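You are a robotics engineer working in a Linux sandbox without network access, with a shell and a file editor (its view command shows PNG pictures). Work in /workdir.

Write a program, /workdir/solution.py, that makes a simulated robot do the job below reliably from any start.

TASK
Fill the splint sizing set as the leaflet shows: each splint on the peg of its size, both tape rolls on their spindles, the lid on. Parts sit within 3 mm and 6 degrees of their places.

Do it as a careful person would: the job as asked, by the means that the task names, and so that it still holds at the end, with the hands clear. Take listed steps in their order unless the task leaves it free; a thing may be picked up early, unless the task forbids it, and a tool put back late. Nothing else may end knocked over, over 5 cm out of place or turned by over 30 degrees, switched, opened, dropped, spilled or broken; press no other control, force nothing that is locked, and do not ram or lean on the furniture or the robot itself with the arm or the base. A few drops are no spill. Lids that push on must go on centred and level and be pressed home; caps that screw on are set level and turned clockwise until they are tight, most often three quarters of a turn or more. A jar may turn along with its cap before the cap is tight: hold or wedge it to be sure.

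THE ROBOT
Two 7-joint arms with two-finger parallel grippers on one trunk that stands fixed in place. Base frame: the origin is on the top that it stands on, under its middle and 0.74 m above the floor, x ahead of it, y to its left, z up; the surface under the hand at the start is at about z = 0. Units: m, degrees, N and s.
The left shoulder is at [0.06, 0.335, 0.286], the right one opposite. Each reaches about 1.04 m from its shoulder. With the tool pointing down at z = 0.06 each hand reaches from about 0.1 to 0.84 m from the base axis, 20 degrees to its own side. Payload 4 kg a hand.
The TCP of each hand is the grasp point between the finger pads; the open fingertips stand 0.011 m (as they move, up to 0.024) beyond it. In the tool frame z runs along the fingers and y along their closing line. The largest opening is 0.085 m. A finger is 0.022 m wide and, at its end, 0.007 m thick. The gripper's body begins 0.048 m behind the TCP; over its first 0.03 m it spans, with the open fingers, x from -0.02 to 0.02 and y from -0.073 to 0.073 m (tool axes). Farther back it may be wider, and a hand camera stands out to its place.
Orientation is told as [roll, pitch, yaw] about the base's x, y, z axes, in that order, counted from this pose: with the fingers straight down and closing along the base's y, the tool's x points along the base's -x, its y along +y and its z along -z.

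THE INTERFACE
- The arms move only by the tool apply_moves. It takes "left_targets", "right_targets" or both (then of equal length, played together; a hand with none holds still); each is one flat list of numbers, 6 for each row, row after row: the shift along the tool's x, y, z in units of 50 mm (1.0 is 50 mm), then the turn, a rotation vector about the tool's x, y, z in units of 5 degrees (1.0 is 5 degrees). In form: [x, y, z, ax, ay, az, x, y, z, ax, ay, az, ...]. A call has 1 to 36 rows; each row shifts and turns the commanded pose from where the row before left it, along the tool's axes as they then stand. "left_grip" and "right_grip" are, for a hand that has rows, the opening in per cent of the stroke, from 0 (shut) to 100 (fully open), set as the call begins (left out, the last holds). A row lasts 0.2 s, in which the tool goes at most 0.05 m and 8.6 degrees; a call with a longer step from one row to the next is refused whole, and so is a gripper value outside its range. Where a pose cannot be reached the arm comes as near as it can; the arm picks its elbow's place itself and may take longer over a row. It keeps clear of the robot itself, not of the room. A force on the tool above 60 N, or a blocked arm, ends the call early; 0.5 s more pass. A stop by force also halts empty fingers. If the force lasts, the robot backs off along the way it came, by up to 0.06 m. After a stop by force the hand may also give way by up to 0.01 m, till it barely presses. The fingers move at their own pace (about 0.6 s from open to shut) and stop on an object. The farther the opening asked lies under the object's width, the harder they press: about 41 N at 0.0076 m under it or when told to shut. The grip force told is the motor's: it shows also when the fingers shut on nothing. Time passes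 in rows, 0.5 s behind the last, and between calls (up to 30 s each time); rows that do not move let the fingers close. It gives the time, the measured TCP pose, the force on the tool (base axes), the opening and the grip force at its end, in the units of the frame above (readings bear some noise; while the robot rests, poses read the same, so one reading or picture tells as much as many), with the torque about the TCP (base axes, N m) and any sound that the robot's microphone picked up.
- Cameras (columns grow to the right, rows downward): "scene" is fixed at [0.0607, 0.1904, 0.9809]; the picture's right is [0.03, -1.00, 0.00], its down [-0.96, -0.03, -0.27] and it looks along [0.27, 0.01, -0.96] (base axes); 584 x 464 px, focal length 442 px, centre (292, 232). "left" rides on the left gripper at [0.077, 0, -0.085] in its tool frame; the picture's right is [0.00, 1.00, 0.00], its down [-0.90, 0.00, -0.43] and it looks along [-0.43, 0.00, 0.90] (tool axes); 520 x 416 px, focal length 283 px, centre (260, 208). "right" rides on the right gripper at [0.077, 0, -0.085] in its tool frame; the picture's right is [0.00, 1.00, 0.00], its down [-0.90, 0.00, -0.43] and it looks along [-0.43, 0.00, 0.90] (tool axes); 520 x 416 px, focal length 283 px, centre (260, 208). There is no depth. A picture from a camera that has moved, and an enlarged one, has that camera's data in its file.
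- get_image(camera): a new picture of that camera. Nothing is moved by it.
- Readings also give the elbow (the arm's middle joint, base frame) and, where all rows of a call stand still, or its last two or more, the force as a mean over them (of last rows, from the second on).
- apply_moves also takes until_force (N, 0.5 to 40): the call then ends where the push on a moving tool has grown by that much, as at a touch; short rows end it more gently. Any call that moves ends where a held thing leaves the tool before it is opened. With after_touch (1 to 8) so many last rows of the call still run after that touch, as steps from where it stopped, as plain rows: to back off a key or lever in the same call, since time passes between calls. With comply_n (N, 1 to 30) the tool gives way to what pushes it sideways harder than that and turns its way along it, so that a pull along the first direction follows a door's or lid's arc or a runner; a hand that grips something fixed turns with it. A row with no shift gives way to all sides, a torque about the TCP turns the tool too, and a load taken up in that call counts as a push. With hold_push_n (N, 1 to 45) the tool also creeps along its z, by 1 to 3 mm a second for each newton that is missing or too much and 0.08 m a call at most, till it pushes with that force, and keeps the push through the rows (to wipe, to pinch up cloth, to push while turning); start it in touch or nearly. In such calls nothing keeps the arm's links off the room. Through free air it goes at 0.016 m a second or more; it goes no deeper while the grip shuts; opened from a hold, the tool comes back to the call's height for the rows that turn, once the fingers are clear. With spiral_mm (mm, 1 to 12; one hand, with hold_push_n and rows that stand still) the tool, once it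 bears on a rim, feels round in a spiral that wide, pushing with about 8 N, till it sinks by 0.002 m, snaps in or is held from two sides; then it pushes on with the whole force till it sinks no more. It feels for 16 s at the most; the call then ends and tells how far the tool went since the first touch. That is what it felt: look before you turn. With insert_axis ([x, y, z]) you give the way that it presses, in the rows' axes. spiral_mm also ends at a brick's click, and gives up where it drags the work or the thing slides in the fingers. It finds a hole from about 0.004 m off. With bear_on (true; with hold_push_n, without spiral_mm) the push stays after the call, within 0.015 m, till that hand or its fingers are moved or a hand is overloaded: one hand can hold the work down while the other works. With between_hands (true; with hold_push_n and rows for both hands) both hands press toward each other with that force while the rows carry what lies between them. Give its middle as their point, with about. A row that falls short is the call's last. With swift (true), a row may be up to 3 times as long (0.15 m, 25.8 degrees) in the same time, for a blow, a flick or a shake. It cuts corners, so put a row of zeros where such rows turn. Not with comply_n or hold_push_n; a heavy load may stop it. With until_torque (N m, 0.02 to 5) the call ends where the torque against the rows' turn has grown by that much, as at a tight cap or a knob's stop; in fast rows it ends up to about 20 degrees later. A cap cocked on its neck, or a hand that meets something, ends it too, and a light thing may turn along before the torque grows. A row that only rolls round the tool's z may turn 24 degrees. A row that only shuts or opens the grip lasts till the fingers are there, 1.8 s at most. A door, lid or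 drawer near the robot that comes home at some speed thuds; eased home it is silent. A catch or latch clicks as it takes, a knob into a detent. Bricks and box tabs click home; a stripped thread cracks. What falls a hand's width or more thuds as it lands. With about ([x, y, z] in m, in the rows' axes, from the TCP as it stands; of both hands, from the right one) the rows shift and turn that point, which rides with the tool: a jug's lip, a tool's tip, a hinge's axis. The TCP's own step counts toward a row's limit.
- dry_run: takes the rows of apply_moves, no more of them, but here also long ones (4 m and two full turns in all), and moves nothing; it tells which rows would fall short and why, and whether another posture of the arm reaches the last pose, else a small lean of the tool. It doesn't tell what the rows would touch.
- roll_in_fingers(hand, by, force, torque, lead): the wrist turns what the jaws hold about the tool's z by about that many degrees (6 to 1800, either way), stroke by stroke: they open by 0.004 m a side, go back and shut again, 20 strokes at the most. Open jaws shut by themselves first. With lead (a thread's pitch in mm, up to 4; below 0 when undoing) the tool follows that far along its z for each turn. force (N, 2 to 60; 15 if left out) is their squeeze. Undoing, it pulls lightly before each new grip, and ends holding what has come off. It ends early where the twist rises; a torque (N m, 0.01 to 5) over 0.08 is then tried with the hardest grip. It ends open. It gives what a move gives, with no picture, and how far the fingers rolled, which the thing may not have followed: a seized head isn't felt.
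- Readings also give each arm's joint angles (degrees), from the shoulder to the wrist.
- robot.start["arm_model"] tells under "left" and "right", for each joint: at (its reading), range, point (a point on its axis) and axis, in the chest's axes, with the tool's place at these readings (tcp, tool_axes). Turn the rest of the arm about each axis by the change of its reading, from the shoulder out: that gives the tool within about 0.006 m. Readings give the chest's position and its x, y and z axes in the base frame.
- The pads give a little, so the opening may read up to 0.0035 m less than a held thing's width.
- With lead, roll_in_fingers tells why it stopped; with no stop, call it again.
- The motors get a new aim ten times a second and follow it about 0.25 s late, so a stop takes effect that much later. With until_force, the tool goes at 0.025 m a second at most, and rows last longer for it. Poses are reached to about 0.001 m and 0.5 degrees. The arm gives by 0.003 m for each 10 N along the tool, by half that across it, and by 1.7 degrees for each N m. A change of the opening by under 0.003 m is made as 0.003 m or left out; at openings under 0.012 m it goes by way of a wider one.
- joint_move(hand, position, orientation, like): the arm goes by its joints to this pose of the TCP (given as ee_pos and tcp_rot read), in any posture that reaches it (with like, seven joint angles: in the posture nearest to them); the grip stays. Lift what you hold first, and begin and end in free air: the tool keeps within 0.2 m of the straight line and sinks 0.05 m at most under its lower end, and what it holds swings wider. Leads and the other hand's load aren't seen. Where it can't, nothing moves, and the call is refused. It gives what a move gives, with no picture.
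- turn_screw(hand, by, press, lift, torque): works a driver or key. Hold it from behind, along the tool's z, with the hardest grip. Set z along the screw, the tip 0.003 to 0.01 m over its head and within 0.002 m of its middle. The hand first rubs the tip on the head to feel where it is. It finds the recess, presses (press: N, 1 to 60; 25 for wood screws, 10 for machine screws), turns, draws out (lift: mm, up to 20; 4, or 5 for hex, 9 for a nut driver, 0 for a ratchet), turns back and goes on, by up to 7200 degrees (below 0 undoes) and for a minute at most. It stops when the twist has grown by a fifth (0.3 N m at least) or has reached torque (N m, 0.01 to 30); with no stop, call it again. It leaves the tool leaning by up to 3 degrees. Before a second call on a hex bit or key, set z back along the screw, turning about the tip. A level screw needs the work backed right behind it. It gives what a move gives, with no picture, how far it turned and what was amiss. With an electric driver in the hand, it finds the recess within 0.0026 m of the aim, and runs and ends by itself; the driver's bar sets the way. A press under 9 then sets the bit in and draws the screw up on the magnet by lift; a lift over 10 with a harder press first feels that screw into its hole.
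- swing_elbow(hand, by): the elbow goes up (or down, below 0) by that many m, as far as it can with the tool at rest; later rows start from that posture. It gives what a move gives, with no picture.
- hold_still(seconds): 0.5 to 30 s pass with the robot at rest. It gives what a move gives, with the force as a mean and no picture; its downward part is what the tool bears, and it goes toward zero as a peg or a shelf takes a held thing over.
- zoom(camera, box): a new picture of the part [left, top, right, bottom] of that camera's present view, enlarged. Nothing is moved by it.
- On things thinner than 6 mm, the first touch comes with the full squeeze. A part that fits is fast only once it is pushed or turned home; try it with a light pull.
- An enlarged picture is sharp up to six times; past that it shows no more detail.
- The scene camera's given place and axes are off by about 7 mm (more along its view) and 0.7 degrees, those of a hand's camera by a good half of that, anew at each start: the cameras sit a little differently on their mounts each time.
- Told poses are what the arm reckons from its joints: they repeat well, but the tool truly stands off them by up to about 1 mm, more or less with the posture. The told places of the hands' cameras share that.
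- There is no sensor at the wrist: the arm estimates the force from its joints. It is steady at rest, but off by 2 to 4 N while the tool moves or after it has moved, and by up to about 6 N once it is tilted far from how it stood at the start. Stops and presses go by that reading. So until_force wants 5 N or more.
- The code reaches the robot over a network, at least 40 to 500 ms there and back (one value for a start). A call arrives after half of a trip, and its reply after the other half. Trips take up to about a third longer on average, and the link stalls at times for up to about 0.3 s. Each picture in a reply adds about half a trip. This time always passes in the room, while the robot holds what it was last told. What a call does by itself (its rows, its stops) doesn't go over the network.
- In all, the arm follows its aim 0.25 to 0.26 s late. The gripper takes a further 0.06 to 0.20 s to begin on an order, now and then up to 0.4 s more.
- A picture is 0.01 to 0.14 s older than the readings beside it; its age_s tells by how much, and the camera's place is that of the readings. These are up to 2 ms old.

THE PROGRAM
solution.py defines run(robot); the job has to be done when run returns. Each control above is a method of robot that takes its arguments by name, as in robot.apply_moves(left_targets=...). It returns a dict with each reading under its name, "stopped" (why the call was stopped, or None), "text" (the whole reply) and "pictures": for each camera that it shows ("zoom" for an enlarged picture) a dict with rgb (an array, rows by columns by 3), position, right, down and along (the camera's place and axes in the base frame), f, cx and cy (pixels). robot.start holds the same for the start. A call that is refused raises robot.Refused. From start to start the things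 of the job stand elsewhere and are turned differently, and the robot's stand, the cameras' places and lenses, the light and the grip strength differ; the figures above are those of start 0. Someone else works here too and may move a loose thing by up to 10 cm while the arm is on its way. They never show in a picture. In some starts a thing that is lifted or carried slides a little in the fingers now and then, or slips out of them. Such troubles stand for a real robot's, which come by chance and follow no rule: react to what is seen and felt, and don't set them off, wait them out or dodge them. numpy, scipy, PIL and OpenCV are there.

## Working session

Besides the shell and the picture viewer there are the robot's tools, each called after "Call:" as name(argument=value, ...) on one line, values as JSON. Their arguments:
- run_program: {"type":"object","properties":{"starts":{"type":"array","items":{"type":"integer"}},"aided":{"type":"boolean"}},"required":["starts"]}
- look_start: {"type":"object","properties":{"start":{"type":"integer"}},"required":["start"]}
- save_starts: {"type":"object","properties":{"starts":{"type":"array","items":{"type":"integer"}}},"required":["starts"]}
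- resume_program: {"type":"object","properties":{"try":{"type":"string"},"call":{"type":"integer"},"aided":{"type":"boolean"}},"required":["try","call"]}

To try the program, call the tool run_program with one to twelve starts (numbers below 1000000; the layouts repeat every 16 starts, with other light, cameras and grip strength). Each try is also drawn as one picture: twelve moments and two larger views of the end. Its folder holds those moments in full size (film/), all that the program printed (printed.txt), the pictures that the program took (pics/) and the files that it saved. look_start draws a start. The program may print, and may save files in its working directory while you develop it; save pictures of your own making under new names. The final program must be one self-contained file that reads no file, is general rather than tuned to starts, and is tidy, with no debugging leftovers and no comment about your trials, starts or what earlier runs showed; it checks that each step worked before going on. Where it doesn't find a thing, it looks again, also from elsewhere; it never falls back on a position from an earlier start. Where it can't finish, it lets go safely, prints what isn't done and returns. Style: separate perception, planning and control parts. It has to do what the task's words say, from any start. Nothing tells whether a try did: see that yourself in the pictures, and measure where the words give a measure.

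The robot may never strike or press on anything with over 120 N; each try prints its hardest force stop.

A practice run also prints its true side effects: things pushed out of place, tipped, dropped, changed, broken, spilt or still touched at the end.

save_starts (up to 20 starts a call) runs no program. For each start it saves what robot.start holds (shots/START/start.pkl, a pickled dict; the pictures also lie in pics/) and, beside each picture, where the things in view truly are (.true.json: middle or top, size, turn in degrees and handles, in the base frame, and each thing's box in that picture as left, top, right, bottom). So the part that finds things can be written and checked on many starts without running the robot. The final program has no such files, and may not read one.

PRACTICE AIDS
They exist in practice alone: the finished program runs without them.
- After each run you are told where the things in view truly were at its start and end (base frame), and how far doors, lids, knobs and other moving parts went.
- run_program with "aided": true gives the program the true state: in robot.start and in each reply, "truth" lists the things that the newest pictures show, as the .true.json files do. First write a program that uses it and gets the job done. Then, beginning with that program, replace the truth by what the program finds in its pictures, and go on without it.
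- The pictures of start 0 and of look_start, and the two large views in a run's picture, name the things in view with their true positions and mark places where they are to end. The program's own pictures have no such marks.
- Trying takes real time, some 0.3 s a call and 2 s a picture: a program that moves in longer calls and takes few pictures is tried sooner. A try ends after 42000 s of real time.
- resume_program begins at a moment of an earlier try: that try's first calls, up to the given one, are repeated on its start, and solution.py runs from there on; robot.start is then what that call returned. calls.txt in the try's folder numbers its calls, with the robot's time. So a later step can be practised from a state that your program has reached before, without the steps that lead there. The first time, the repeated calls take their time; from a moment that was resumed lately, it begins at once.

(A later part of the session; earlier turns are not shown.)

```bash
cd /workdir; cat src/3_planning.py
```

```text
# ======================================================================================
# PLANNING
# ======================================================================================

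CRUISE = 0.1                # the hand and its load travel above everything that lies loose
PLAY = 11 * MM              # how much wider than a part the fingers open
TIP_HEIGHT = {"splint": 8 * MM, "roll": 4 * MM, "lid": 74 * MM}
SPARE = 12                  # degrees that the joints keep from their limits where the hand works
LEANS = (0, 8, -8, 16, -16, 24, -24, 32, -32, 40, -40)
CHANGE_OF_HANDS = 8         # costs are roughly seconds
SIDES = tuple(SHOULDERS)


def other_side(side):
    return SIDES[1 - SIDES.index(side)]


class Posture:
    """The elbow-up postures for some tool poses: seven angles, and how far they are from their limits."""

    def __init__(self, side, tools):
        tools = np.reshape(tools, (-1, 4, 4))
        self.shoulder = SHOULDERS[side]
        self.wrist = tools[:, :3, 3] - WRIST_TO_TCP * tools[:, :3, 2]
        x, y, z = (self.wrist - self.shoulder).T
        cosine = (x * x + y * y + z * z - UPPER_ARM ** 2 - FOREARM ** 2) / (2 * UPPER_ARM * FOREARM)
        bend, swing = np.arccos(cosine.clip(-1, 1)), np.arctan2(y, x)
        stoop = np.arctan2(np.hypot(x, y), z) - np.arctan2(FOREARM * np.sin(bend), UPPER_ARM + FOREARM * np.cos(bend))
        self.elbow = self.shoulder + UPPER_ARM * Rotation.from_euler("ZY", np.c_[swing, stoop]).apply(UP)
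        forearm = Rotation.from_euler("ZY", np.c_[swing, stoop + bend])
        hand = (forearm.inv() * Rotation.from_matrix(tools[:, :3, :3] * (-1, -1, 1))).as_euler("ZYZ")
        self.angles = np.degrees(np.c_[swing, stoop, np.zeros_like(bend), bend, hand])
        swing, stoop, _, bend, twirl, nod, roll = self.angles.T
        self.reach = np.min([175 - np.abs(swing), 120 - np.abs(stoop), 3 * (145 - bend), bend - 15,
                             130 - np.abs(twirl), 2 * (117 - nod), nod - 8], axis=0)
        self.spare = np.minimum(self.reach, 168 - np.abs(roll))

    def link_points(self):
        shares = np.linspace(0, 1, 8)[:, None, None]
        upper = self.shoulder + (0.3 + 0.7 * shares) * (self.elbow - self.shoulder)
        return np.concatenate([upper, self.elbow + shares * (self.wrist - self.elbow)]).swapaxes(0, 1)


def tools_at(side, angles):
    """The tool poses that rows of posture angles give."""
    upper = Rotation.from_euler("ZYZ", angles[:, :3], degrees=True)
    forearm = upper * Rotation.from_rotvec(np.outer(angles[:, 3], (0, 1, 0)), degrees=True)
    tools = np.tile(np.eye(4), (len(angles), 1, 1))
    tools[:, :3, :3] = (forearm * Rotation.from_euler("ZYZ", angles[:, 4:], degrees=True)).as_matrix() * (-1, -1, 1)
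    tools[:, :3, 3] = (SHOULDERS[side] + UPPER_ARM * upper.apply(UP) + FOREARM * forearm.apply(UP)
                       + WRIST_TO_TCP * tools[:, :3, 2])
    return tools


def arm_solids(side, tool, elbow, opening):
    wrist = carry(tool, -WRIST_TO_TCP * UP)
    return placed(hand_shape(round(opening / MM)), tool) + [
        rod(elbow, wrist, LINK_RADIUS), rod(SHOULDERS[side], elbow, LINK_RADIUS)]


def surface_points(solids, spacing):
    """Points spread over the surfaces of solids."""
    points = []
    for solid in (solid for solid in solids if not solid.flat):
        for corners in solid.points[ConvexHull(solid.points).simplices]:
            n = int(np.linalg.norm(corners - np.roll(corners, 1, 0), axis=1).max() / spacing) + 1
            points.append(np.array([(i, j, n - i - j) for i in range(n + 1) for j in range(n + 1 - i)]) @ corners / n)
    points = np.concatenate(points)
    thinned = points[np.unique(np.round(points / spacing), axis=0, return_index=True)[1]]
    return np.concatenate([thinned] + [solid.points for solid in solids if len(solid.points) < 20])


@lru_cache(maxsize=None)
def hand_points(opening_mm):
    shape = hand_shape(opening_mm)
    return np.concatenate([surface_points(shape[0:2] + shape[3:5], 5 * MM),
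                           surface_points(shape[2:3] + shape[5:], 16 * MM)])


def body_points(opening, part=None, hold=None):
    """Points of the hand, and of what it holds, in the tool frame."""
    points = hand_points(round(opening / MM))
    if part is None:
        return points
    return np.concatenate([points, carry(hold, surface_points(part.shape[:1], 12 * MM))])


def lowest(tools, points):
    tools = np.asarray(tools)
    return (tools[..., 2, :3] @ points.T).min(-1) + tools[..., 2, 3]


def lifted(tool, points, height=CRUISE):
    """The tool raised straight up until its lowest point is at a height."""
    return shifted(tool, UP * max(0.0, height - lowest(tool, points)))


def drawn_back(tool, points):
    """The tool drawn back along its own axis to where it travels and its camera has a good view."""
    return tool @ frame(-UP * max(0.085, (CRUISE - lowest(tool, points)) / -tool[2, 2]))


def step_sizes(tools):
    """Shift and turn from each pose to the next."""
    turns = Rotation.from_matrix(tools[:-1, :3, :3].swapaxes(1, 2) @ tools[1:, :3, :3]).magnitude()
    return np.linalg.norm(np.diff(tools[:, :3, 3], axis=0), axis=1), np.degrees(turns)


def between(start, goal, share):
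    step = inverse(start) @ goal
    return start @ twist(share * step[:3, 3], share * Rotation.from_matrix(step[:3, :3]).as_rotvec())


def line(start, goal, step=0.035):
    """Poses after `start` on a straight line to `goal`."""
    (length,), (angle,) = step_sizes(np.array([start, goal]))
    count = int(max(length / step, angle / 7)) + 1
    return [between(start, goal, share) for share in np.arange(1, count + 1) / count]


def arc(side, start, goal, roll, points, height, bulge=0.0):
    """Poses from one to another by evenly turning joints, kept above a height and bowed outwards."""
    ends = Posture(side, [start, goal]).angles
    if roll is not None:
        ends[0, 6] = roll + wrap(ends[0, 6] - roll)
    lows = lowest([start, goal], points)

    def sample(count):
        shares = np.linspace(0, 1, count + 1)
        angles = ends[0] + shares[:, None] * (ends[1] - ends[0])
        tools = tools_at(side, angles)
        outward = np.c_[np.cos(np.radians(angles[:, 0])), np.sin(np.radians(angles[:, 0]))]
        tools[:, :2, 3] += bulge * np.sin(np.pi * shares)[:, None] * outward
        tools[:, 2, 3] += np.maximum(lows[0] + shares * (lows[1] - lows[0]), height) - lowest(tools, points)
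        return tools

    lengths, angles = step_sizes(sample(40))
    middle = sample(int(40 * max(lengths.max() / 0.04, angles.max() / 8)) + 1)
    rise = line(start, middle[0]) if height > lows[0] + MM else []
    sink = line(middle[-1], goal) if height > lows[1] + MM else [goal]
    return rise + list(middle[1:]) + sink


def grasp_pose(part, pose, yaw, lean):
    """Tool pose that has the pads on a part's wall and the fingertips clear of what it rests on."""
    behind_tip = 12 * MM
    corner = behind_tip * np.cos(np.radians(lean)) + 11 * MM * abs(np.sin(np.radians(lean)))
    if tilt_of(pose) < 20:
        point = carry(pose, UP * (TIP_HEIGHT[part.kind] + corner))
    else:
        point = carry(pose, UP * max(4 * MM + corner, 0.4 * part.height))
        point[2] += max(0.0, 2.5 * MM + corner - part.width / 2)
    return tool_pose(point, yaw, lean) @ frame(UP * (behind_tip - fingertip(part.width)))


def folded(side, swing):
    """The tool high up by its own shoulder, its camera turned outwards."""
    return tool_pose(SHOULDERS[side] + 0.3 * heading(swing) + 0.11 * UP, swing + 180)


def aimed(target, distance, yaw, lean):
    """Tool pose whose camera has a target a little above the middle of its picture."""
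    sight = np.array([-np.sin(np.radians(21)), 0, np.cos(np.radians(21))])
    return tool_pose(target, yaw, lean) @ frame(-CAMERA_IN_TOOL - distance * sight)


class Obstacles:
    """What one arm has to keep clear of, each thing with a margin for how well its place is known."""

    def __init__(self, world, side, other_arm, without=()):
        self.side = side
        wall = [] if world.leaflet is None else [BEHIND_LEAFLET.at(world.leaflet)]
        self.tall = [solid for solid in world.fixtures() + wall + other_arm if solid is not ARM_BASES[side]]
        seated = [part for part in world.parts if part.seated]
        loose = [part for part in world.parts if not part.seated]
        groups = [(world.fixtures() + wall, 10 * MM), (other_arm, 25 * MM),
                  (world.part_solids(seated + list(without)), 3 * MM),
                  (world.stand_solids() + world.part_solids(loose + list(without)), 0.5 * MM)]
        self.solids = [(solid, margin) for solids, margin in groups for solid in solids]

    def gaps(self, tools, points):
        """For each tool pose, how much room the points and the arm's links have beyond the margins."""
        tools = np.reshape(tools, (-1, 4, 4))
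        cloud = points @ tools[:, :3, :3].swapaxes(1, 2) + tools[:, None, :3, 3]
        low, high = cloud.min((0, 1)) - 0.05, cloud.max((0, 1)) + 0.05
        gaps = cloud[..., 2].min(1) + 3 * MM
        for solid, margin in self.solids:
            if (solid.points.min(0) < high).all() and (solid.points.max(0) > low).all():
                gaps = np.minimum(gaps, solid.distance(cloud, margin + 0.02).min(1) - margin)
        links = Posture(self.side, tools).link_points()
        for solid in self.tall:
            gaps = np.minimum(gaps, solid.distance(links, 0.1).min(1) - LINK_RADIUS - 15 * MM)
        return gaps

    def access(self, tool, points, spare=SPARE):
        """Least room at a pose, straight above it and back along its axis; negative if out of reach."""
        ends = (lifted(tool, points, CRUISE + 0.02), drawn_back(tool, points))
        if Posture(self.side, [tool, *ends]).spare.min() < spare:
            return -1.0
        gap = self.gaps(tool, points)[0]
        if gap < 0:
            return gap
        sweep = [shifted(tool, share * (end - tool)[:3, 3]) for end in ends for share in (0.12, 0.3, 0.6, 1)]
        return min(gap, self.gaps(sweep, points).min())

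    def hide(self, eye, target):
        """Whether anything stands in a line of sight, but for what is at the target itself."""
        sight = target + np.linspace(0, 0.9, 50)[:, None] * (eye - target)
        gaps = (solid.distance(sight) for solid, _ in self.solids)
        return any(gap.min() < min(8 * MM, gap[0]) and gap[0] > 0 for gap in gaps)


@dataclass
class Transfer:
    """Which hand takes a part how, and where to. `spin` turns the part on its seat; None is no seat."""
    side: str
    grasp: np.ndarray
    goal: np.ndarray
    spin: float = None


class Planner:
    """Chooses viewpoints, grasps and paths for one arm at a time, while the other is parked."""

    def __init__(self, world):
        self.world = world
        self.parking = {}
        self.refused = []

    def obstacles(self, side, without=(), other_arm=None):
        if other_arm is None:
            other, tool = other_side(side), self.parking[other_side(side)]
            other_arm = arm_solids(other, tool, Posture(other, tool).elbow[0], STROKE)
        return Obstacles(self.world, side, other_arm, without)

    def allowed(self, side, tool):
        """False near a pose that the arm has failed to reach."""
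        return not any(refused == side and apart(tool, pose) < 0.06 and step_sizes(np.array([tool, pose]))[1] < 14
                       for refused, pose in self.refused)

    def choose_parking(self):
        """For each arm a folded pose that it can swing to, as far as may be from the work."""
        work = np.array([pose[:2, 3] for pose in [self.world.stand] + [part.pose for part in self.world.parts]
                         if pose is not None] + [(0, 0)])
        swings = np.arange(-100, 101, 10)
        for side, shoulder in SHOULDERS.items():
            tools = [folded(side, swing) for swing in swings]
            stretches, _ = ndimage.label(Obstacles(self.world, side, []).gaps(tools, body_points(STROKE)) > 15 * MM)
            inward = np.argmin(np.abs(swings + 50 * np.sign(shoulder[1])) + 1000 * (stretches == 0))
            distances = np.array([np.linalg.norm(work - tool[:2, 3], axis=1).min() for tool in tools])
            merits = np.minimum(distances, 0.35) - np.abs(swings) / 5000 + (stretches == stretches[inward])
            self.parking[side] = tools[np.argmax(merits)]

    def route(self, obstacles, start, goal, roll, points):
        """The lowest clear path between two poses, if need be with the arm folded on the way; or None."""
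        first, last = (folded(obstacles.side, swing) for swing in Posture(obstacles.side, [start, goal]).angles[:, 0])
        for stops in ([goal], [last, goal], [first, goal], [first, last, goal]):
            legs = [self.leg(obstacles, a, b, roll if a is start else None, points)
                    for a, b in zip([start] + stops, stops)]
            if all(legs):
                return sum(legs, [])
        return None

    @staticmethod
    def leg(obstacles, start, goal, roll, points):
        side = obstacles.side
        need = min(8 * MM, obstacles.gaps([start, goal], points).min() - MM)
        reach = min(3, Posture(side, [start, goal]).reach.min() - 1)
        for height, bulge in itertools.product((CRUISE, 0.15, 0.22, 0.3, 0.38), (0, 0.08, -0.08)):
            tools = arc(side, start, goal, roll, points, height, bulge)
            if Posture(side, tools).reach.min() >= reach and all(
                    obstacles.gaps(tools[k::4], points).min() >= need for k in range(min(4, len(tools)))):
                return tools
        return None

    @staticmethod
    def untwist(obstacles, tool, angles, points):
        """A pose at or above a tool's, and its elbow-up posture, that the joints can turn to in the clear."""
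        need = min(5 * MM, obstacles.gaps(tool, points)[0] - 2 * MM)
        for rise in (0, 0.05, 0.12):
            goal = shifted(tool, UP * rise)
            posture = Posture(obstacles.side, goal)
            swept = tools_at(obstacles.side, np.linspace(angles, posture.angles[0], 12))
            swept[:, :3, 3] += np.linspace((tool - swept[0])[:3, 3], (goal - swept[-1])[:3, 3], 12)
            if (posture.spare[0] > 0 and abs(posture.angles[0, 6] - angles[6]) < 120
                    and obstacles.gaps(swept, points).min() >= need):
                return goal, posture.angles[0]
        return None

    @staticmethod
    def effort(side, start, goals):
        """Rough seconds from a pose to each of some others."""
        return np.abs(Posture(side, goals).angles - Posture(side, start).angles).max(1) / 40

    def viewpoints(self, target, distance, starts, active, seen_from=(), subject=None):
        """Yields (side, tool) that show a target, the handiest first, from other sides than `seen_from`."""
        options = []
        grid = list(itertools.product(range(0, 360, 15), (6, 18, 30, -6, -18, -30), (0, 0.06, 0.13)))
        tools = np.array([aimed(target, distance + farther, yaw, lean) for yaw, lean, farther in grid])
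        sights = carry_each(tools, CAMERA_IN_TOOL) - target
        costs = np.array([abs(lean - 8) * (0.15 if lean > 0 else 0.35) + 45 * farther for _, lean, farther in grid])
        for earlier in seen_from:
            angle = np.abs(wrap(np.degrees(np.arctan2(sights[:, 1], sights[:, 0])) - earlier))
            costs += 0.4 * np.maximum(0, 110 - angle)
        for side, start in starts.items():
            posture = Posture(side, tools)
            total = costs + self.effort(side, start, tools) + CHANGE_OF_HANDS * (side != active)
            total += 0.5 * np.maximum(0, np.abs(posture.angles[:, 0]) - 85)
            options += [(total[k], side, k) for k in np.flatnonzero(posture.spare >= SPARE)]
        obstacles = {side: self.obstacles(side) for side in starts}
        blockers = self.obstacles(active, [subject])
        points = body_points(STROKE)
        for _, side, k in sorted(options):
            if (lowest(tools[k], points) >= CRUISE and self.allowed(side, tools[k])
                    and obstacles[side].gaps(tools[k], points)[0] > 8 * MM
                    and (subject is None or not blockers.hide(target + sights[k], target))):
                yield side, tools[k]

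    def transfer(self, part, starts, active):
        """Takes a part to its seat if one grasp will do, else to a free spot from where one may."""
        if part.upright:
            spins = {"splint": [0], "roll": range(0, 360, 6), "lid": [0, 180]}[part.kind]
            goals = [(self.world.seat_of(part, spin), spin) for spin in spins]
            direct = self.best_transfer(part, self.grasps(part, LEANS[:7]), goals, starts, active)
            if direct is not None:
                return direct
        spots = self.free_spots(part)
        for lying in [False] + [True] * (not part.upright):
            leans = LEANS if part.upright or lying else (45, -45, 53, -53, 37, -37)
            for spot in spots:
                goals = [(resting_pose(part, spot, yaw) if lying else frame(spot, yaw), None)
                         for yaw in range(0, 360, 20)]
                if lying:
                    goals = self.turned_handy(part, goals)
                relay = self.best_transfer(part, self.grasps(part, leans), goals, starts, active)
                if relay is not None:
                    return relay
        return None

    def grasps(self, part, leans):
        """Leans and tool poses to take a part by."""
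        if not part.upright:
            yaws = np.degrees(np.arctan2(part.pose[1, 2], part.pose[0, 2])) + np.array([0, 180])
        elif part.kind == "lid":
            yaws, leans = yaw_of(part.pose) + np.array([0, 180]), leans[:7]
        else:
            yaws = yaw_of(part.pose) + np.arange(0, 360, 6)
        return [(lean, grasp_pose(part, part.pose, yaw, lean)) for lean in leans for yaw in yaws]

    def turned_handy(self, part, goals):
        """Those lying poses from which an arm could stand the part up."""
        def handy(pose):
            yaw = np.degrees(np.arctan2(pose[1, 2], pose[0, 2]))
            tools = [grasp_pose(part, pose, yaw, 45), grasp_pose(part, pose, yaw + 180, -45)]
            return any(obstacles.access(tool, points) > 3 * MM for obstacles in rooms for tool in tools)

        rooms, points = [self.obstacles(side, [part]) for side in SIDES], body_points(part.width + PLAY)
        return [goal for goal in goals if handy(goal[0])]

    def best_transfer(self, part, grasps, goals, starts, active):
        """Of all pairs of grasp and goal, the one with the most room for the least effort."""
        if not goals:
            return None
        picks = np.array([tool for _, tool in grasps])
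        puts = np.array([goal for goal, _ in goals])[None] @ (inverse(part.pose) @ picks)[:, None]
        options = []
        for side, start in starts.items():
            before, after = Posture(side, picks), Posture(side, puts)
            costs = self.effort(side, start, picks) + [0.8 * abs(lean) for lean, _ in grasps]
            turning = np.abs(after.angles.reshape(len(picks), -1, 7) - before.angles[:, None]).max(2) / 40
            spare = np.minimum(after.spare.reshape(len(picks), -1), before.spare[:, None])
            costs = costs[:, None] + turning + CHANGE_OF_HANDS * (side != active) + 0.2 * np.maximum(0, 25 - spare)
            feasible = (spare >= SPARE) & (puts[..., 2, 2] < -0.5)
            options += [(costs[i, j], side, i, j) for i, j in np.argwhere(feasible)]
        obstacles = {side: self.obstacles(side, [part]) for side in starts}
        points, known = body_points(part.width + PLAY), {}

        def room(side, tool):
            key = side, tuple(np.round(tool[:3].ravel(), 3))
            if key not in known:
                known[key] = obstacles[side].access(tool, points) if self.allowed(side, tool) else -1.0
            return known[key]

        best, least = None, np.inf
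        for cost, side, i, j in sorted(options):
            if cost >= least:
                break
            if (first := room(side, picks[i])) > 0 and (second := room(side, puts[i, j])) > 0:
                cost += sum(14 * max(0, 1 - gap / (5 * MM)) for gap in (first, second))
                if cost < least:
                    best, least = Transfer(side, picks[i], *goals[j]), cost
        return best

    def set_down(self, side, start, part, hold):
        """A pose on the table where a hand can leave the part that it holds, or None."""
        obstacles, points = self.obstacles(side, [part]), body_points(part.width + PLAY)
        lying = tilt_of(tool_pose((0, 0, 0), 0) @ hold) > 55 and part.kind != "lid"
        for spot in self.free_spots(part, 20):
            goals = [resting_pose(part, spot, yaw) if lying else frame(spot, yaw) for yaw in range(0, 360, 20)]
            tools = np.array(goals) @ inverse(hold)
            for k in np.argsort(self.effort(side, start, tools)):
                if obstacles.access(tools[k], points) > 0:
                    return goals[k]
        return None

    def free_spots(self, part, count=6):
        """Bare places on the table, well within reach of an arm that also reaches the part's seat."""
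        spots, seat = self.world.bare, self.world.seat_of(part)[:3, 3]
        size = 0.15 if part.kind == "lid" else 0.03
        solids = self.world.solids([part]) + [BEHIND_LEAFLET.at(self.world.leaflet)] * (self.world.leaflet is not None)
        room = np.min([solid.distance(spots + 0.012 * UP, 0.3) for solid in solids], axis=0) - size
        awkward = np.min([np.abs(np.linalg.norm(spots[:, :2] - shoulder[:2], axis=1) - 0.45)
                          + 2 * max(0, abs(np.linalg.norm(seat[:2] - shoulder[:2]) - 0.48) - 0.2)
                          for shoulder in SHOULDERS.values()], axis=0)
        distance = np.linalg.norm(spots - part.middle, axis=1)
        costs = np.maximum(awkward, 0.08) + 3 * np.maximum(0, 0.09 - room) + 0.2 * distance + (distance < 0.05)
        chosen = []
        for k in np.argsort(costs):
            if len(chosen) < count and room[k] > 0.02 and all(np.linalg.norm(spots[k] - c) > 0.1 for c in chosen):
                chosen.append(spots[k])
        return chosen
```

```bash
cd /workdir; sed -n 1,360p src/2_perception.py
```

```text
# ======================================================================================
# PERCEPTION
# ======================================================================================

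# Colours are measured against the green table, which takes out each camera's cast and gain:
# name -> ranges of (hue, hue tolerance, least and most saturation, least and most log brightness).
TABLE_TINT = np.array([-0.19, -0.11])
COLOURS = {
    "red": [(-4, 21, 0.45, 9, -9, 9)], "orange": [(-48, 18, 0.5, 9, -9, 9)],
    "yellow": [(-83, 16, 0.55, 9, -9, 9)], "green": [(-145, 22, 0.47, 9, -9, 9)],
    "blue": [(127, 22, 0.42, 9, -9, 9)], "purple": [(62, 28, 0.33, 9, -9, 9)],
    "black": [(0, 180, 0, 0.17, -9, -0.6)],
    "white": [(0, 180, 0, 0.11, -0.7, 9), (-88, 26, 0, 0.19, -0.7, 9)],
    "tape": [(-60, 48, 0.08, 0.45, -1.4, 9)], "navy": [(110, 22, 0.16, 0.62, -9, -0.2)],
    "plate": [(0, 180, 0, 0.11, -0.7, 9)], "skin": [(-42, 28, 0.12, 0.42, -0.8, 9)],
    "glass": [(165, 35, 0.06, 0.26, -0.7, 0.5)], "table": [(-148, 22, 0.12, 0.4, -9, 9)],
    "paper": [(0, 180, 0, 0.13, -0.55, 9)], "carton": [(-66, 14, 0.33, 0.85, -1.2, 9)],
}


def log_colour(rgb):
    """Log ratios of red and of blue to green, and log of green."""
    log = np.log(rgb + 4)
    return np.stack([log[..., 0] - log[..., 1], log[..., 2] - log[..., 1], log[..., 1]], -1)


class Camera:
    """What has been learnt of one camera: how it sits on its mount, and the table's colour."""

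    def __init__(self):
        self.mount = np.eye(4)
        self.calibrated = False
        self.table = np.array([-0.19, -0.15, 5.0])

    def learn_table(self, views):
        pixels = np.concatenate([log_colour(view.smooth[::4, ::4]).reshape(-1, 3) for view in views])
        green = pixels[(pixels[:, 0] + pixels[:, 1] < -0.2) & (pixels[:, 0] < -0.04) & (pixels[:, 2] > 4)]
        if len(green) > 200:
            self.table = np.median(green, 0)


def camera_pose(picture):
    pose = frame(picture["position"])
    axes = np.column_stack([picture["right"], picture["down"], picture["along"]])
    pose[:3, :3] = Rotation.from_matrix(axes).as_matrix()
    return pose


class View:
    """One picture with its camera's geometry and the robot's own parts that hide some of it."""

    def __init__(self, picture, camera, told, robot_solids=()):
        self.camera, self.told = camera, told
        self.robot_solids = list(robot_solids)
        self.smooth = cv2.GaussianBlur(np.asarray(picture["rgb"], np.float32), (0, 0), 0.8)
        self.size = np.array(self.smooth.shape[1::-1])
        self.focal = picture["f"]
        self.centre = np.array([picture["cx"], picture["cy"]]) - 0.5

    @property
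    def pose(self):
        return self.told @ self.camera.mount

    @property
    def eye(self):
        return self.pose[:3, 3]

    def local(self, points):
        pose = self.pose
        return (np.asarray(points) - pose[:3, 3]) @ pose[:3, :3]

    def project(self, points):
        local = self.local(points)
        return self.centre + self.focal * local[..., :2] / np.maximum(local[..., 2:], 0.004)

    def ray(self, pixel):
        ray = self.pose[:3, :3] @ np.append((pixel - self.centre) / self.focal, 1)
        return ray / np.linalg.norm(ray)

    def on_level(self, pixel, height):
        """Where a pixel's ray meets a level plane, or None if it does not."""
        ray = self.ray(pixel)
        return self.eye + ray * (height - self.eye[2]) / ray[2] if ray[2] < -0.15 else None

    def scale(self, point):
        """Pixels to the metre at a point."""
        return self.focal / max(self.local(point)[2], 0.02)

    def contains(self, pixels, border=0):
        return ((pixels >= border) & (pixels <= self.size - 1 - border)).all(-1)

    def sample(self, image, pixels):
        flat = pixels.reshape(-1, 2).clip(-10, 5000).astype(np.float32)
        padded = np.resize(flat, (len(flat) // 512 + 1, 512, 2))
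        values = cv2.remap(image, padded, None, cv2.INTER_LINEAR, borderMode=cv2.BORDER_REPLICATE)
        return values.reshape(-1, *image.shape[2:])[:len(flat)].reshape(pixels.shape[:-1] + image.shape[2:])

    def outline(self, solid, near=0.01):
        """A solid's outline in pixels, without what lies behind the camera."""
        local = self.local(solid.points)
        front, back = local[local[:, 2] >= near], local[local[:, 2] < near]
        if not len(front):
            return np.full((1, 2), -100, np.float32)
        shares = (front[:, None, 2:] - near) / (front[:, None, 2:] - back[:, 2:])
        local = np.concatenate([front, (front[:, None] + shares * (back - front[:, None])).reshape(-1, 3)])
        return cv2.convexHull((self.centre + self.focal * local[:, :2] / local[:, 2:]).astype(np.float32))[:, 0]

    def cover(self, solids, grow=0):
        """Mask of the pixels that the solids cover."""
        mask, (width, height) = np.zeros(self.size[::-1], np.uint8), self.size
        frame_corners = np.float32([(-20, -20), (width + 20, -20), (width + 20, height + 20), (-20, height + 20)])
        for outline in map(self.outline, solids):
            if np.abs(outline).max() > 3000:
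                outline = cv2.intersectConvexConvex(outline, frame_corners)[1]
            if outline is not None:
                cv2.fillConvexPoly(mask, np.round(outline).astype(np.int32), 1)
        return cv2.dilate(mask, np.ones((2 * grow + 1,) * 2, np.uint8)) if grow else mask

    def robot_mask(self):
        return self.cover(self.robot_solids, 2 if self.camera.calibrated else 8)

    @cached_property
    def tint(self):
        """Hue, saturation and log brightness of every pixel."""
        colour = log_colour(self.smooth) - self.camera.table.astype(np.float32)
        a, b = colour[..., 0] + TABLE_TINT[0], colour[..., 1] + TABLE_TINT[1]
        return np.degrees(np.arctan2(b, a)), np.hypot(a, b), colour[..., 2]

    def colour_mask(self, name):
        hue, saturation, level = self.tint
        if name == "print":
            patch = np.ones((15, 15), np.uint8)
            sheet = cv2.morphologyEx(self.colour_mask("paper"), cv2.MORPH_CLOSE, patch, iterations=2)
            return sheet * cv2.dilate(sheet * (cv2.morphologyEx(level, cv2.MORPH_BLACKHAT, patch) > 0.3), patch)
        return np.any([(np.abs(wrap(hue - centre)) <= tolerance) & (saturation >= weak) & (saturation <= strong)
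                       & (level >= dark) & (level <= bright)
                       for centre, tolerance, weak, strong, dark, bright in COLOURS[name]], 0).astype(np.float32)

    @cached_property
    def gradients(self):
        return [cv2.Sobel(self.smooth, cv2.CV_32F, *order, ksize=1) / 2 for order in ((1, 0), (0, 1))]

    @cached_property
    def edge_floor(self):
        """Least slope that counts as an edge and not as grain."""
        return max(1.5, 2.5 * np.median(np.linalg.norm(self.gradients[0][::3, ::3], axis=-1)))

    def slope(self, pixels, normals):
        dx, dy = (self.sample(gradient, pixels) for gradient in self.gradients)
        return np.linalg.norm(dx * normals[..., :1] + dy * normals[..., 1:], axis=-1)

    def find_edges(self, pixels, normals, reach):
        """Offset along each normal to the clearest edge nearby, and whether there is one."""
        steps = np.arange(-reach - 0.5, reach + 0.75, 0.5)
        slope = self.slope(pixels[:, None] + steps[:, None] * normals[:, None], normals[:, None])
        before, middle, after = slope[:, :-2], slope[:, 1:-1], slope[:, 2:]
        peaks = (middle >= before) & (middle >= after) & (middle > self.edge_floor)
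        merit = peaks * np.sqrt(middle) * np.exp(-0.5 * (steps[1:-1] / reach) ** 2)
        rows, best = np.arange(len(pixels)), merit.argmax(1)
        a, b, c = before[rows, best], middle[rows, best], after[rows, best]
        fine = np.clip(0.5 * (a - c) / np.minimum(a - 2 * b + c, -1e-6), -1, 1)
        return steps[1:-1][best] + 0.5 * fine, peaks.any(1)

    def best_shift(self, pixels, normals, reach):
        """The shift of a whole outline that lays it best on the picture's edges."""
        steps = np.linspace(-reach, reach, 2 * int(min(reach / 1.2, 20)) + 1)
        shifts = np.stack(np.meshgrid(steps, steps), -1).reshape(-1, 2)
        every = max(1, len(pixels) // 120)
        slope = self.slope(pixels[::every] + shifts[:, None], normals[::every])
        return shifts[np.minimum(slope, 5 * self.edge_floor).mean(1).argmax()]


def bearing(view, point):
    """The side from which a view shows a point."""
    x, y, _ = view.eye - point
    return np.degrees(np.arctan2(y, x))


# ---- fitting a shape's outline to the edges in pictures --------------------------------

@dataclass
class Fit:
    pose: np.ndarray
    support: float
    seen: float


def outline_samples(view, solids, hidden, see_through=False):
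    """Visible points on the solids' outlines, their normals in the picture, and the share seen."""
    points, normals, total = [np.zeros((0, 3))], [np.zeros((0, 2))], 0
    ranges = [np.linalg.norm(solid.points.mean(0) - view.eye) for solid in solids]
    large = [np.ptp(solid.points, axis=0).max() > 0.1 for solid in solids]
    order = sorted(range(len(solids)), key=lambda k: (
        large[k], -solids[k].points[:, 2].mean() if large[k] else ranges[k] - solids[k].flat))
    hidden = hidden.copy()
    for solid in (solids[k] for k in order):
        if view.local(solid.points)[:, 2].min() < 0.01:
            continue
        pixels = view.project(solid.points)
        first = cv2.convexHull(pixels.astype(np.float32), returnPoints=False)[:, 0]
        second = np.roll(first, -1)
        sides = pixels[second] - pixels[first]
        lengths = np.linalg.norm(sides, axis=1) + 1e-9
        ends = np.concatenate([[0], np.cumsum(lengths)])
        along = np.arange(0, ends[-1] - 1e-6, np.clip(ends[-1] / 60, 1.5, 5))
        side = np.searchsorted(ends, along, "right") - 1
        share = ((along - ends[side]) / lengths[side])[:, None]
        spots = solid.points[first[side]] * (1 - share) + solid.points[second[side]] * share
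        pixels = view.project(spots)
        visible = view.contains(pixels, 4) & (view.sample(hidden, pixels) == 0)
        total += len(spots)
        points.append(spots[visible])
        normals.append((sides[side, ::-1] * (1, -1) / lengths[side, None])[visible])
        if not solid.flat and not see_through:
            hidden |= view.cover([solid], 2)
    points = np.concatenate(points)
    return points, np.concatenate(normals), len(points) / max(total, 1)


def nearer(view, solids, point):
    """Those of the solids that could hide something at a point."""
    lines = point + np.linspace(0.02, 1, 60)[:, None] * (view.eye - point)
    return [solid for solid in solids
            if (gaps := solid.distance(lines, 0.2)).argmin() > 0 or gaps[0] < 0]


def fit_outline(views, shape, pose, shift, turn, reach, blockers=(), axes=None, search=0.0):
    """Refines a pose. `shift` and `turn` are how far it may be off along and about `axes`,
    `reach` is how far edges are sought at first, and `search` how far the whole outline."""
    axes = np.eye(3) if axes is None else axes
    middle = np.concatenate([solid.points for solid in shape]).mean(0)
    spread = np.concatenate([np.broadcast_to(shift, 3), np.radians(np.broadcast_to(turn, 3))]) + 1e-7
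    masks = [view.robot_mask() | view.cover(nearer(view, blockers, carry(pose, middle)), 3) for view in views]
    total, support, seen = np.zeros(6), 0.0, 0.0
    stages = [None] * bool(search) + [1.0, 1.0, 0.6, 0.4, 0.25, 0.15, 0.0, 0.0]
    for stage in stages:
        pivot, solids = carry(pose, middle), placed(shape, pose)
        rows, offsets, widths, shares = [], [], [], []
        for view, mask in zip(views, masks):
            points, normals, share = outline_samples(view, solids, mask)
            shares.append(share)
            if len(points) < 8:
                continue
            pixels, local = view.project(points), view.local(points)
            width = max(2.5, (stage or 0) * reach * view.scale(pivot))
            if stage is None:
                offset = normals @ view.best_shift(pixels, normals, max(3, search * view.scale(pivot)))
            else:
                offset, found = view.find_edges(pixels, normals, width)
                offset = np.where(found, offset, np.nan)
            depth = local[:, 2:]
            pull = np.hstack([normals, -(normals * local[:, :2]).sum(1, keepdims=True) / depth])
            pull = (view.focal / depth * pull) @ view.pose[:3, :3].T
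            rows.append(np.hstack([pull @ axes, np.cross(points - pivot, pull) @ axes]))
            offsets.append(offset)
            widths.append(np.full(len(points), width))
        if not rows:
            return Fit(pose, 0.0, 0.0)
        rows, offsets, widths = np.concatenate(rows), np.concatenate(offsets), np.concatenate(widths)
        found = ~np.isnan(offsets)
        step = robust_step(rows[found], offsets[found], widths[found] / 4, total, spread)
        total += step
        pose = frame(pivot) @ twist(axes @ step[:3], axes @ step[3:]) @ frame(-pivot) @ pose
        tolerance = np.clip(0.25 * MM * max(view.scale(pivot) for view in views), 1.0, 1.5)
        support = np.count_nonzero(np.abs(offsets[found] - rows[found] @ step) < tolerance) / len(offsets)
        seen = max(shares)
    return Fit(pose, support, seen)


def robust_step(rows, offsets, widths, so_far, spread):
    """Least-squares step that discounts stray edges and is drawn back to the first guess."""
    step, prior = np.zeros(6), 1 / spread ** 2
    for ease in (4, 2, 1, 1, 1):
        weights = 1 / (1 + ((offsets - rows @ step) / (ease * widths)) ** 2) ** 2
        step = np.linalg.solve((rows.T * weights) @ rows + np.diag(prior),
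                               (rows.T * weights) @ offsets - prior * so_far)
    return step


def fit_stand(views, world, guess=None, reach=3 * MM, search=0.0, free=False, blockers=()):
    """The stand's pose; `free` lets its height and tilt take up an uncalibrated camera's error."""
    guess = world.stand if guess is None else guess
    level = frame((*guess[:2, 3], 0), yaw_of(guess))
    on_it = [part for part in world.parts if part.seated and part.kind != "lid"]
    shape = [BASE_SHAPE, PLATE_SHAPE] + [post for k, post in enumerate(POST_SHAPES)
                                         if all(part.post != k for part in on_it)]
    shape += [part.shape[0].at(part.seat) for part in on_it]
    shift, turn = ((0.02, 0.02, 4 * MM), (0.5, 0.5, 5)) if free else ((0.02, 0.02, 0.1 * MM), (0.02, 0.02, 5))
    others = world.fixtures() + world.part_solids(without=on_it + [world.lid]) + list(blockers)
    return fit_outline(views, shape, level, shift, turn, reach, others, search=search)


def calibrate_mount(camera, views, poses):
    """Finds the mount that makes several views of the stand agree; returns the stand's pose."""
    marks = np.array([(x, y, z) for x in (-0.1, 0.1) for y in (-0.05, 0.05) for z in (0.02, 0.05)])
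    measured = [view.local(carry(pose, marks)) for view, pose in zip(views, poses)]
    first = frame((*poses[0][:2, 3], 0), yaw_of(poses[0]))

    def unpack(x):
        return twist(x[:3], x[3:6]), first @ frame((x[6], x[7], 0), np.degrees(x[8]))

    def misfit(x):
        mount, stand = unpack(x)
        errors = [carry(view.told @ mount, local) - carry(stand, marks) for view, local in zip(views, measured)]
        return np.concatenate([np.ravel(errors) / (0.4 * MM), x[:3] / (3 * MM), x[3:6] / np.radians(0.3)])

    camera.mount, stand = unpack(least_squares(misfit, np.zeros(9), x_scale=0.001).x)
    camera.calibrated = True
    return stand


# ---- finding the large things: colour votes of all views on a grid over the table ----------

class Votes:
    """For each cell of the table and a height, the share of views that see a colour there."""
    CELL = 5 * MM
    CORNER = np.array([-0.3, -0.7])
    COUNT = (280, 320)

    def __init__(self, views):
        self.views = views
        self.open = [1 - view.robot_mask().astype(np.float32) for view in views]
        self.masks, self.maps = {}, {}

    def place(self, index):
        return self.CORNER + self.CELL * np.array(np.unravel_index(index, self.COUNT))

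    def level(self, colour, height):
        if colour not in self.masks:
            self.masks[colour] = [np.dstack([view.colour_mask(colour) * free, free])
                                  for view, free in zip(self.views, self.open)]
        if (colour, height) not in self.maps:
            cells = np.moveaxis(np.indices(self.COUNT), 0, -1) * self.CELL + self.CORNER
            points = np.dstack([cells, np.full(self.COUNT, height)])
            tally = np.zeros(self.COUNT + (2,), np.float32)
            for view, mask in zip(self.views, self.masks[colour]):
                pixels = view.project(points)
                steep = view.eye[2] - height > 0.45 * np.linalg.norm(cells - view.eye[:2], axis=-1)
                tally += view.sample(mask, pixels) * (view.contains(pixels) & steep)[..., None]
            self.maps[colour, height] = tally[..., 0] / (tally[..., 1] + 0.3)
        return self.maps[colour, height]

    def search(self, marks, period):
        """Best level pose for marks (x, y, z in mm, colour, weight), and its score."""
        pad, best = 60, (-np.inf, None)
        maps = {key: np.pad(self.level(key[0], key[1] * MM), pad) for key in {(m[3], m[2]) for m in marks}}
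        spots = np.array([(m[0], m[1], 0) for m in marks]) * MM
        for yaw in range(0, period, 3):
            score = np.zeros(self.COUNT, np.float32)
            cells = np.round(carry(frame(yaw=yaw), spots)[:, :2] / self.CELL).astype(int) + pad
            for (i, j), (_, _, z, colour, weight) in zip(cells, marks):
                score += weight * maps[colour, z][i:i + self.COUNT[0], j:j + self.COUNT[1]]
            if score.max() > best[0]:
                best = score.max(), frame((*self.place(score.argmax()), 0), yaw)
        return best[1], best[0] / sum(max(m[4], 0) for m in marks)

    def bare_table(self):
        """Points with nothing but table round them."""
        bare = ndimage.minimum_filter(ndimage.uniform_filter(self.level("table", 0.0), 13), 9) > 0.4
        cells = np.argwhere(bare[::6, ::6]) * 6
```

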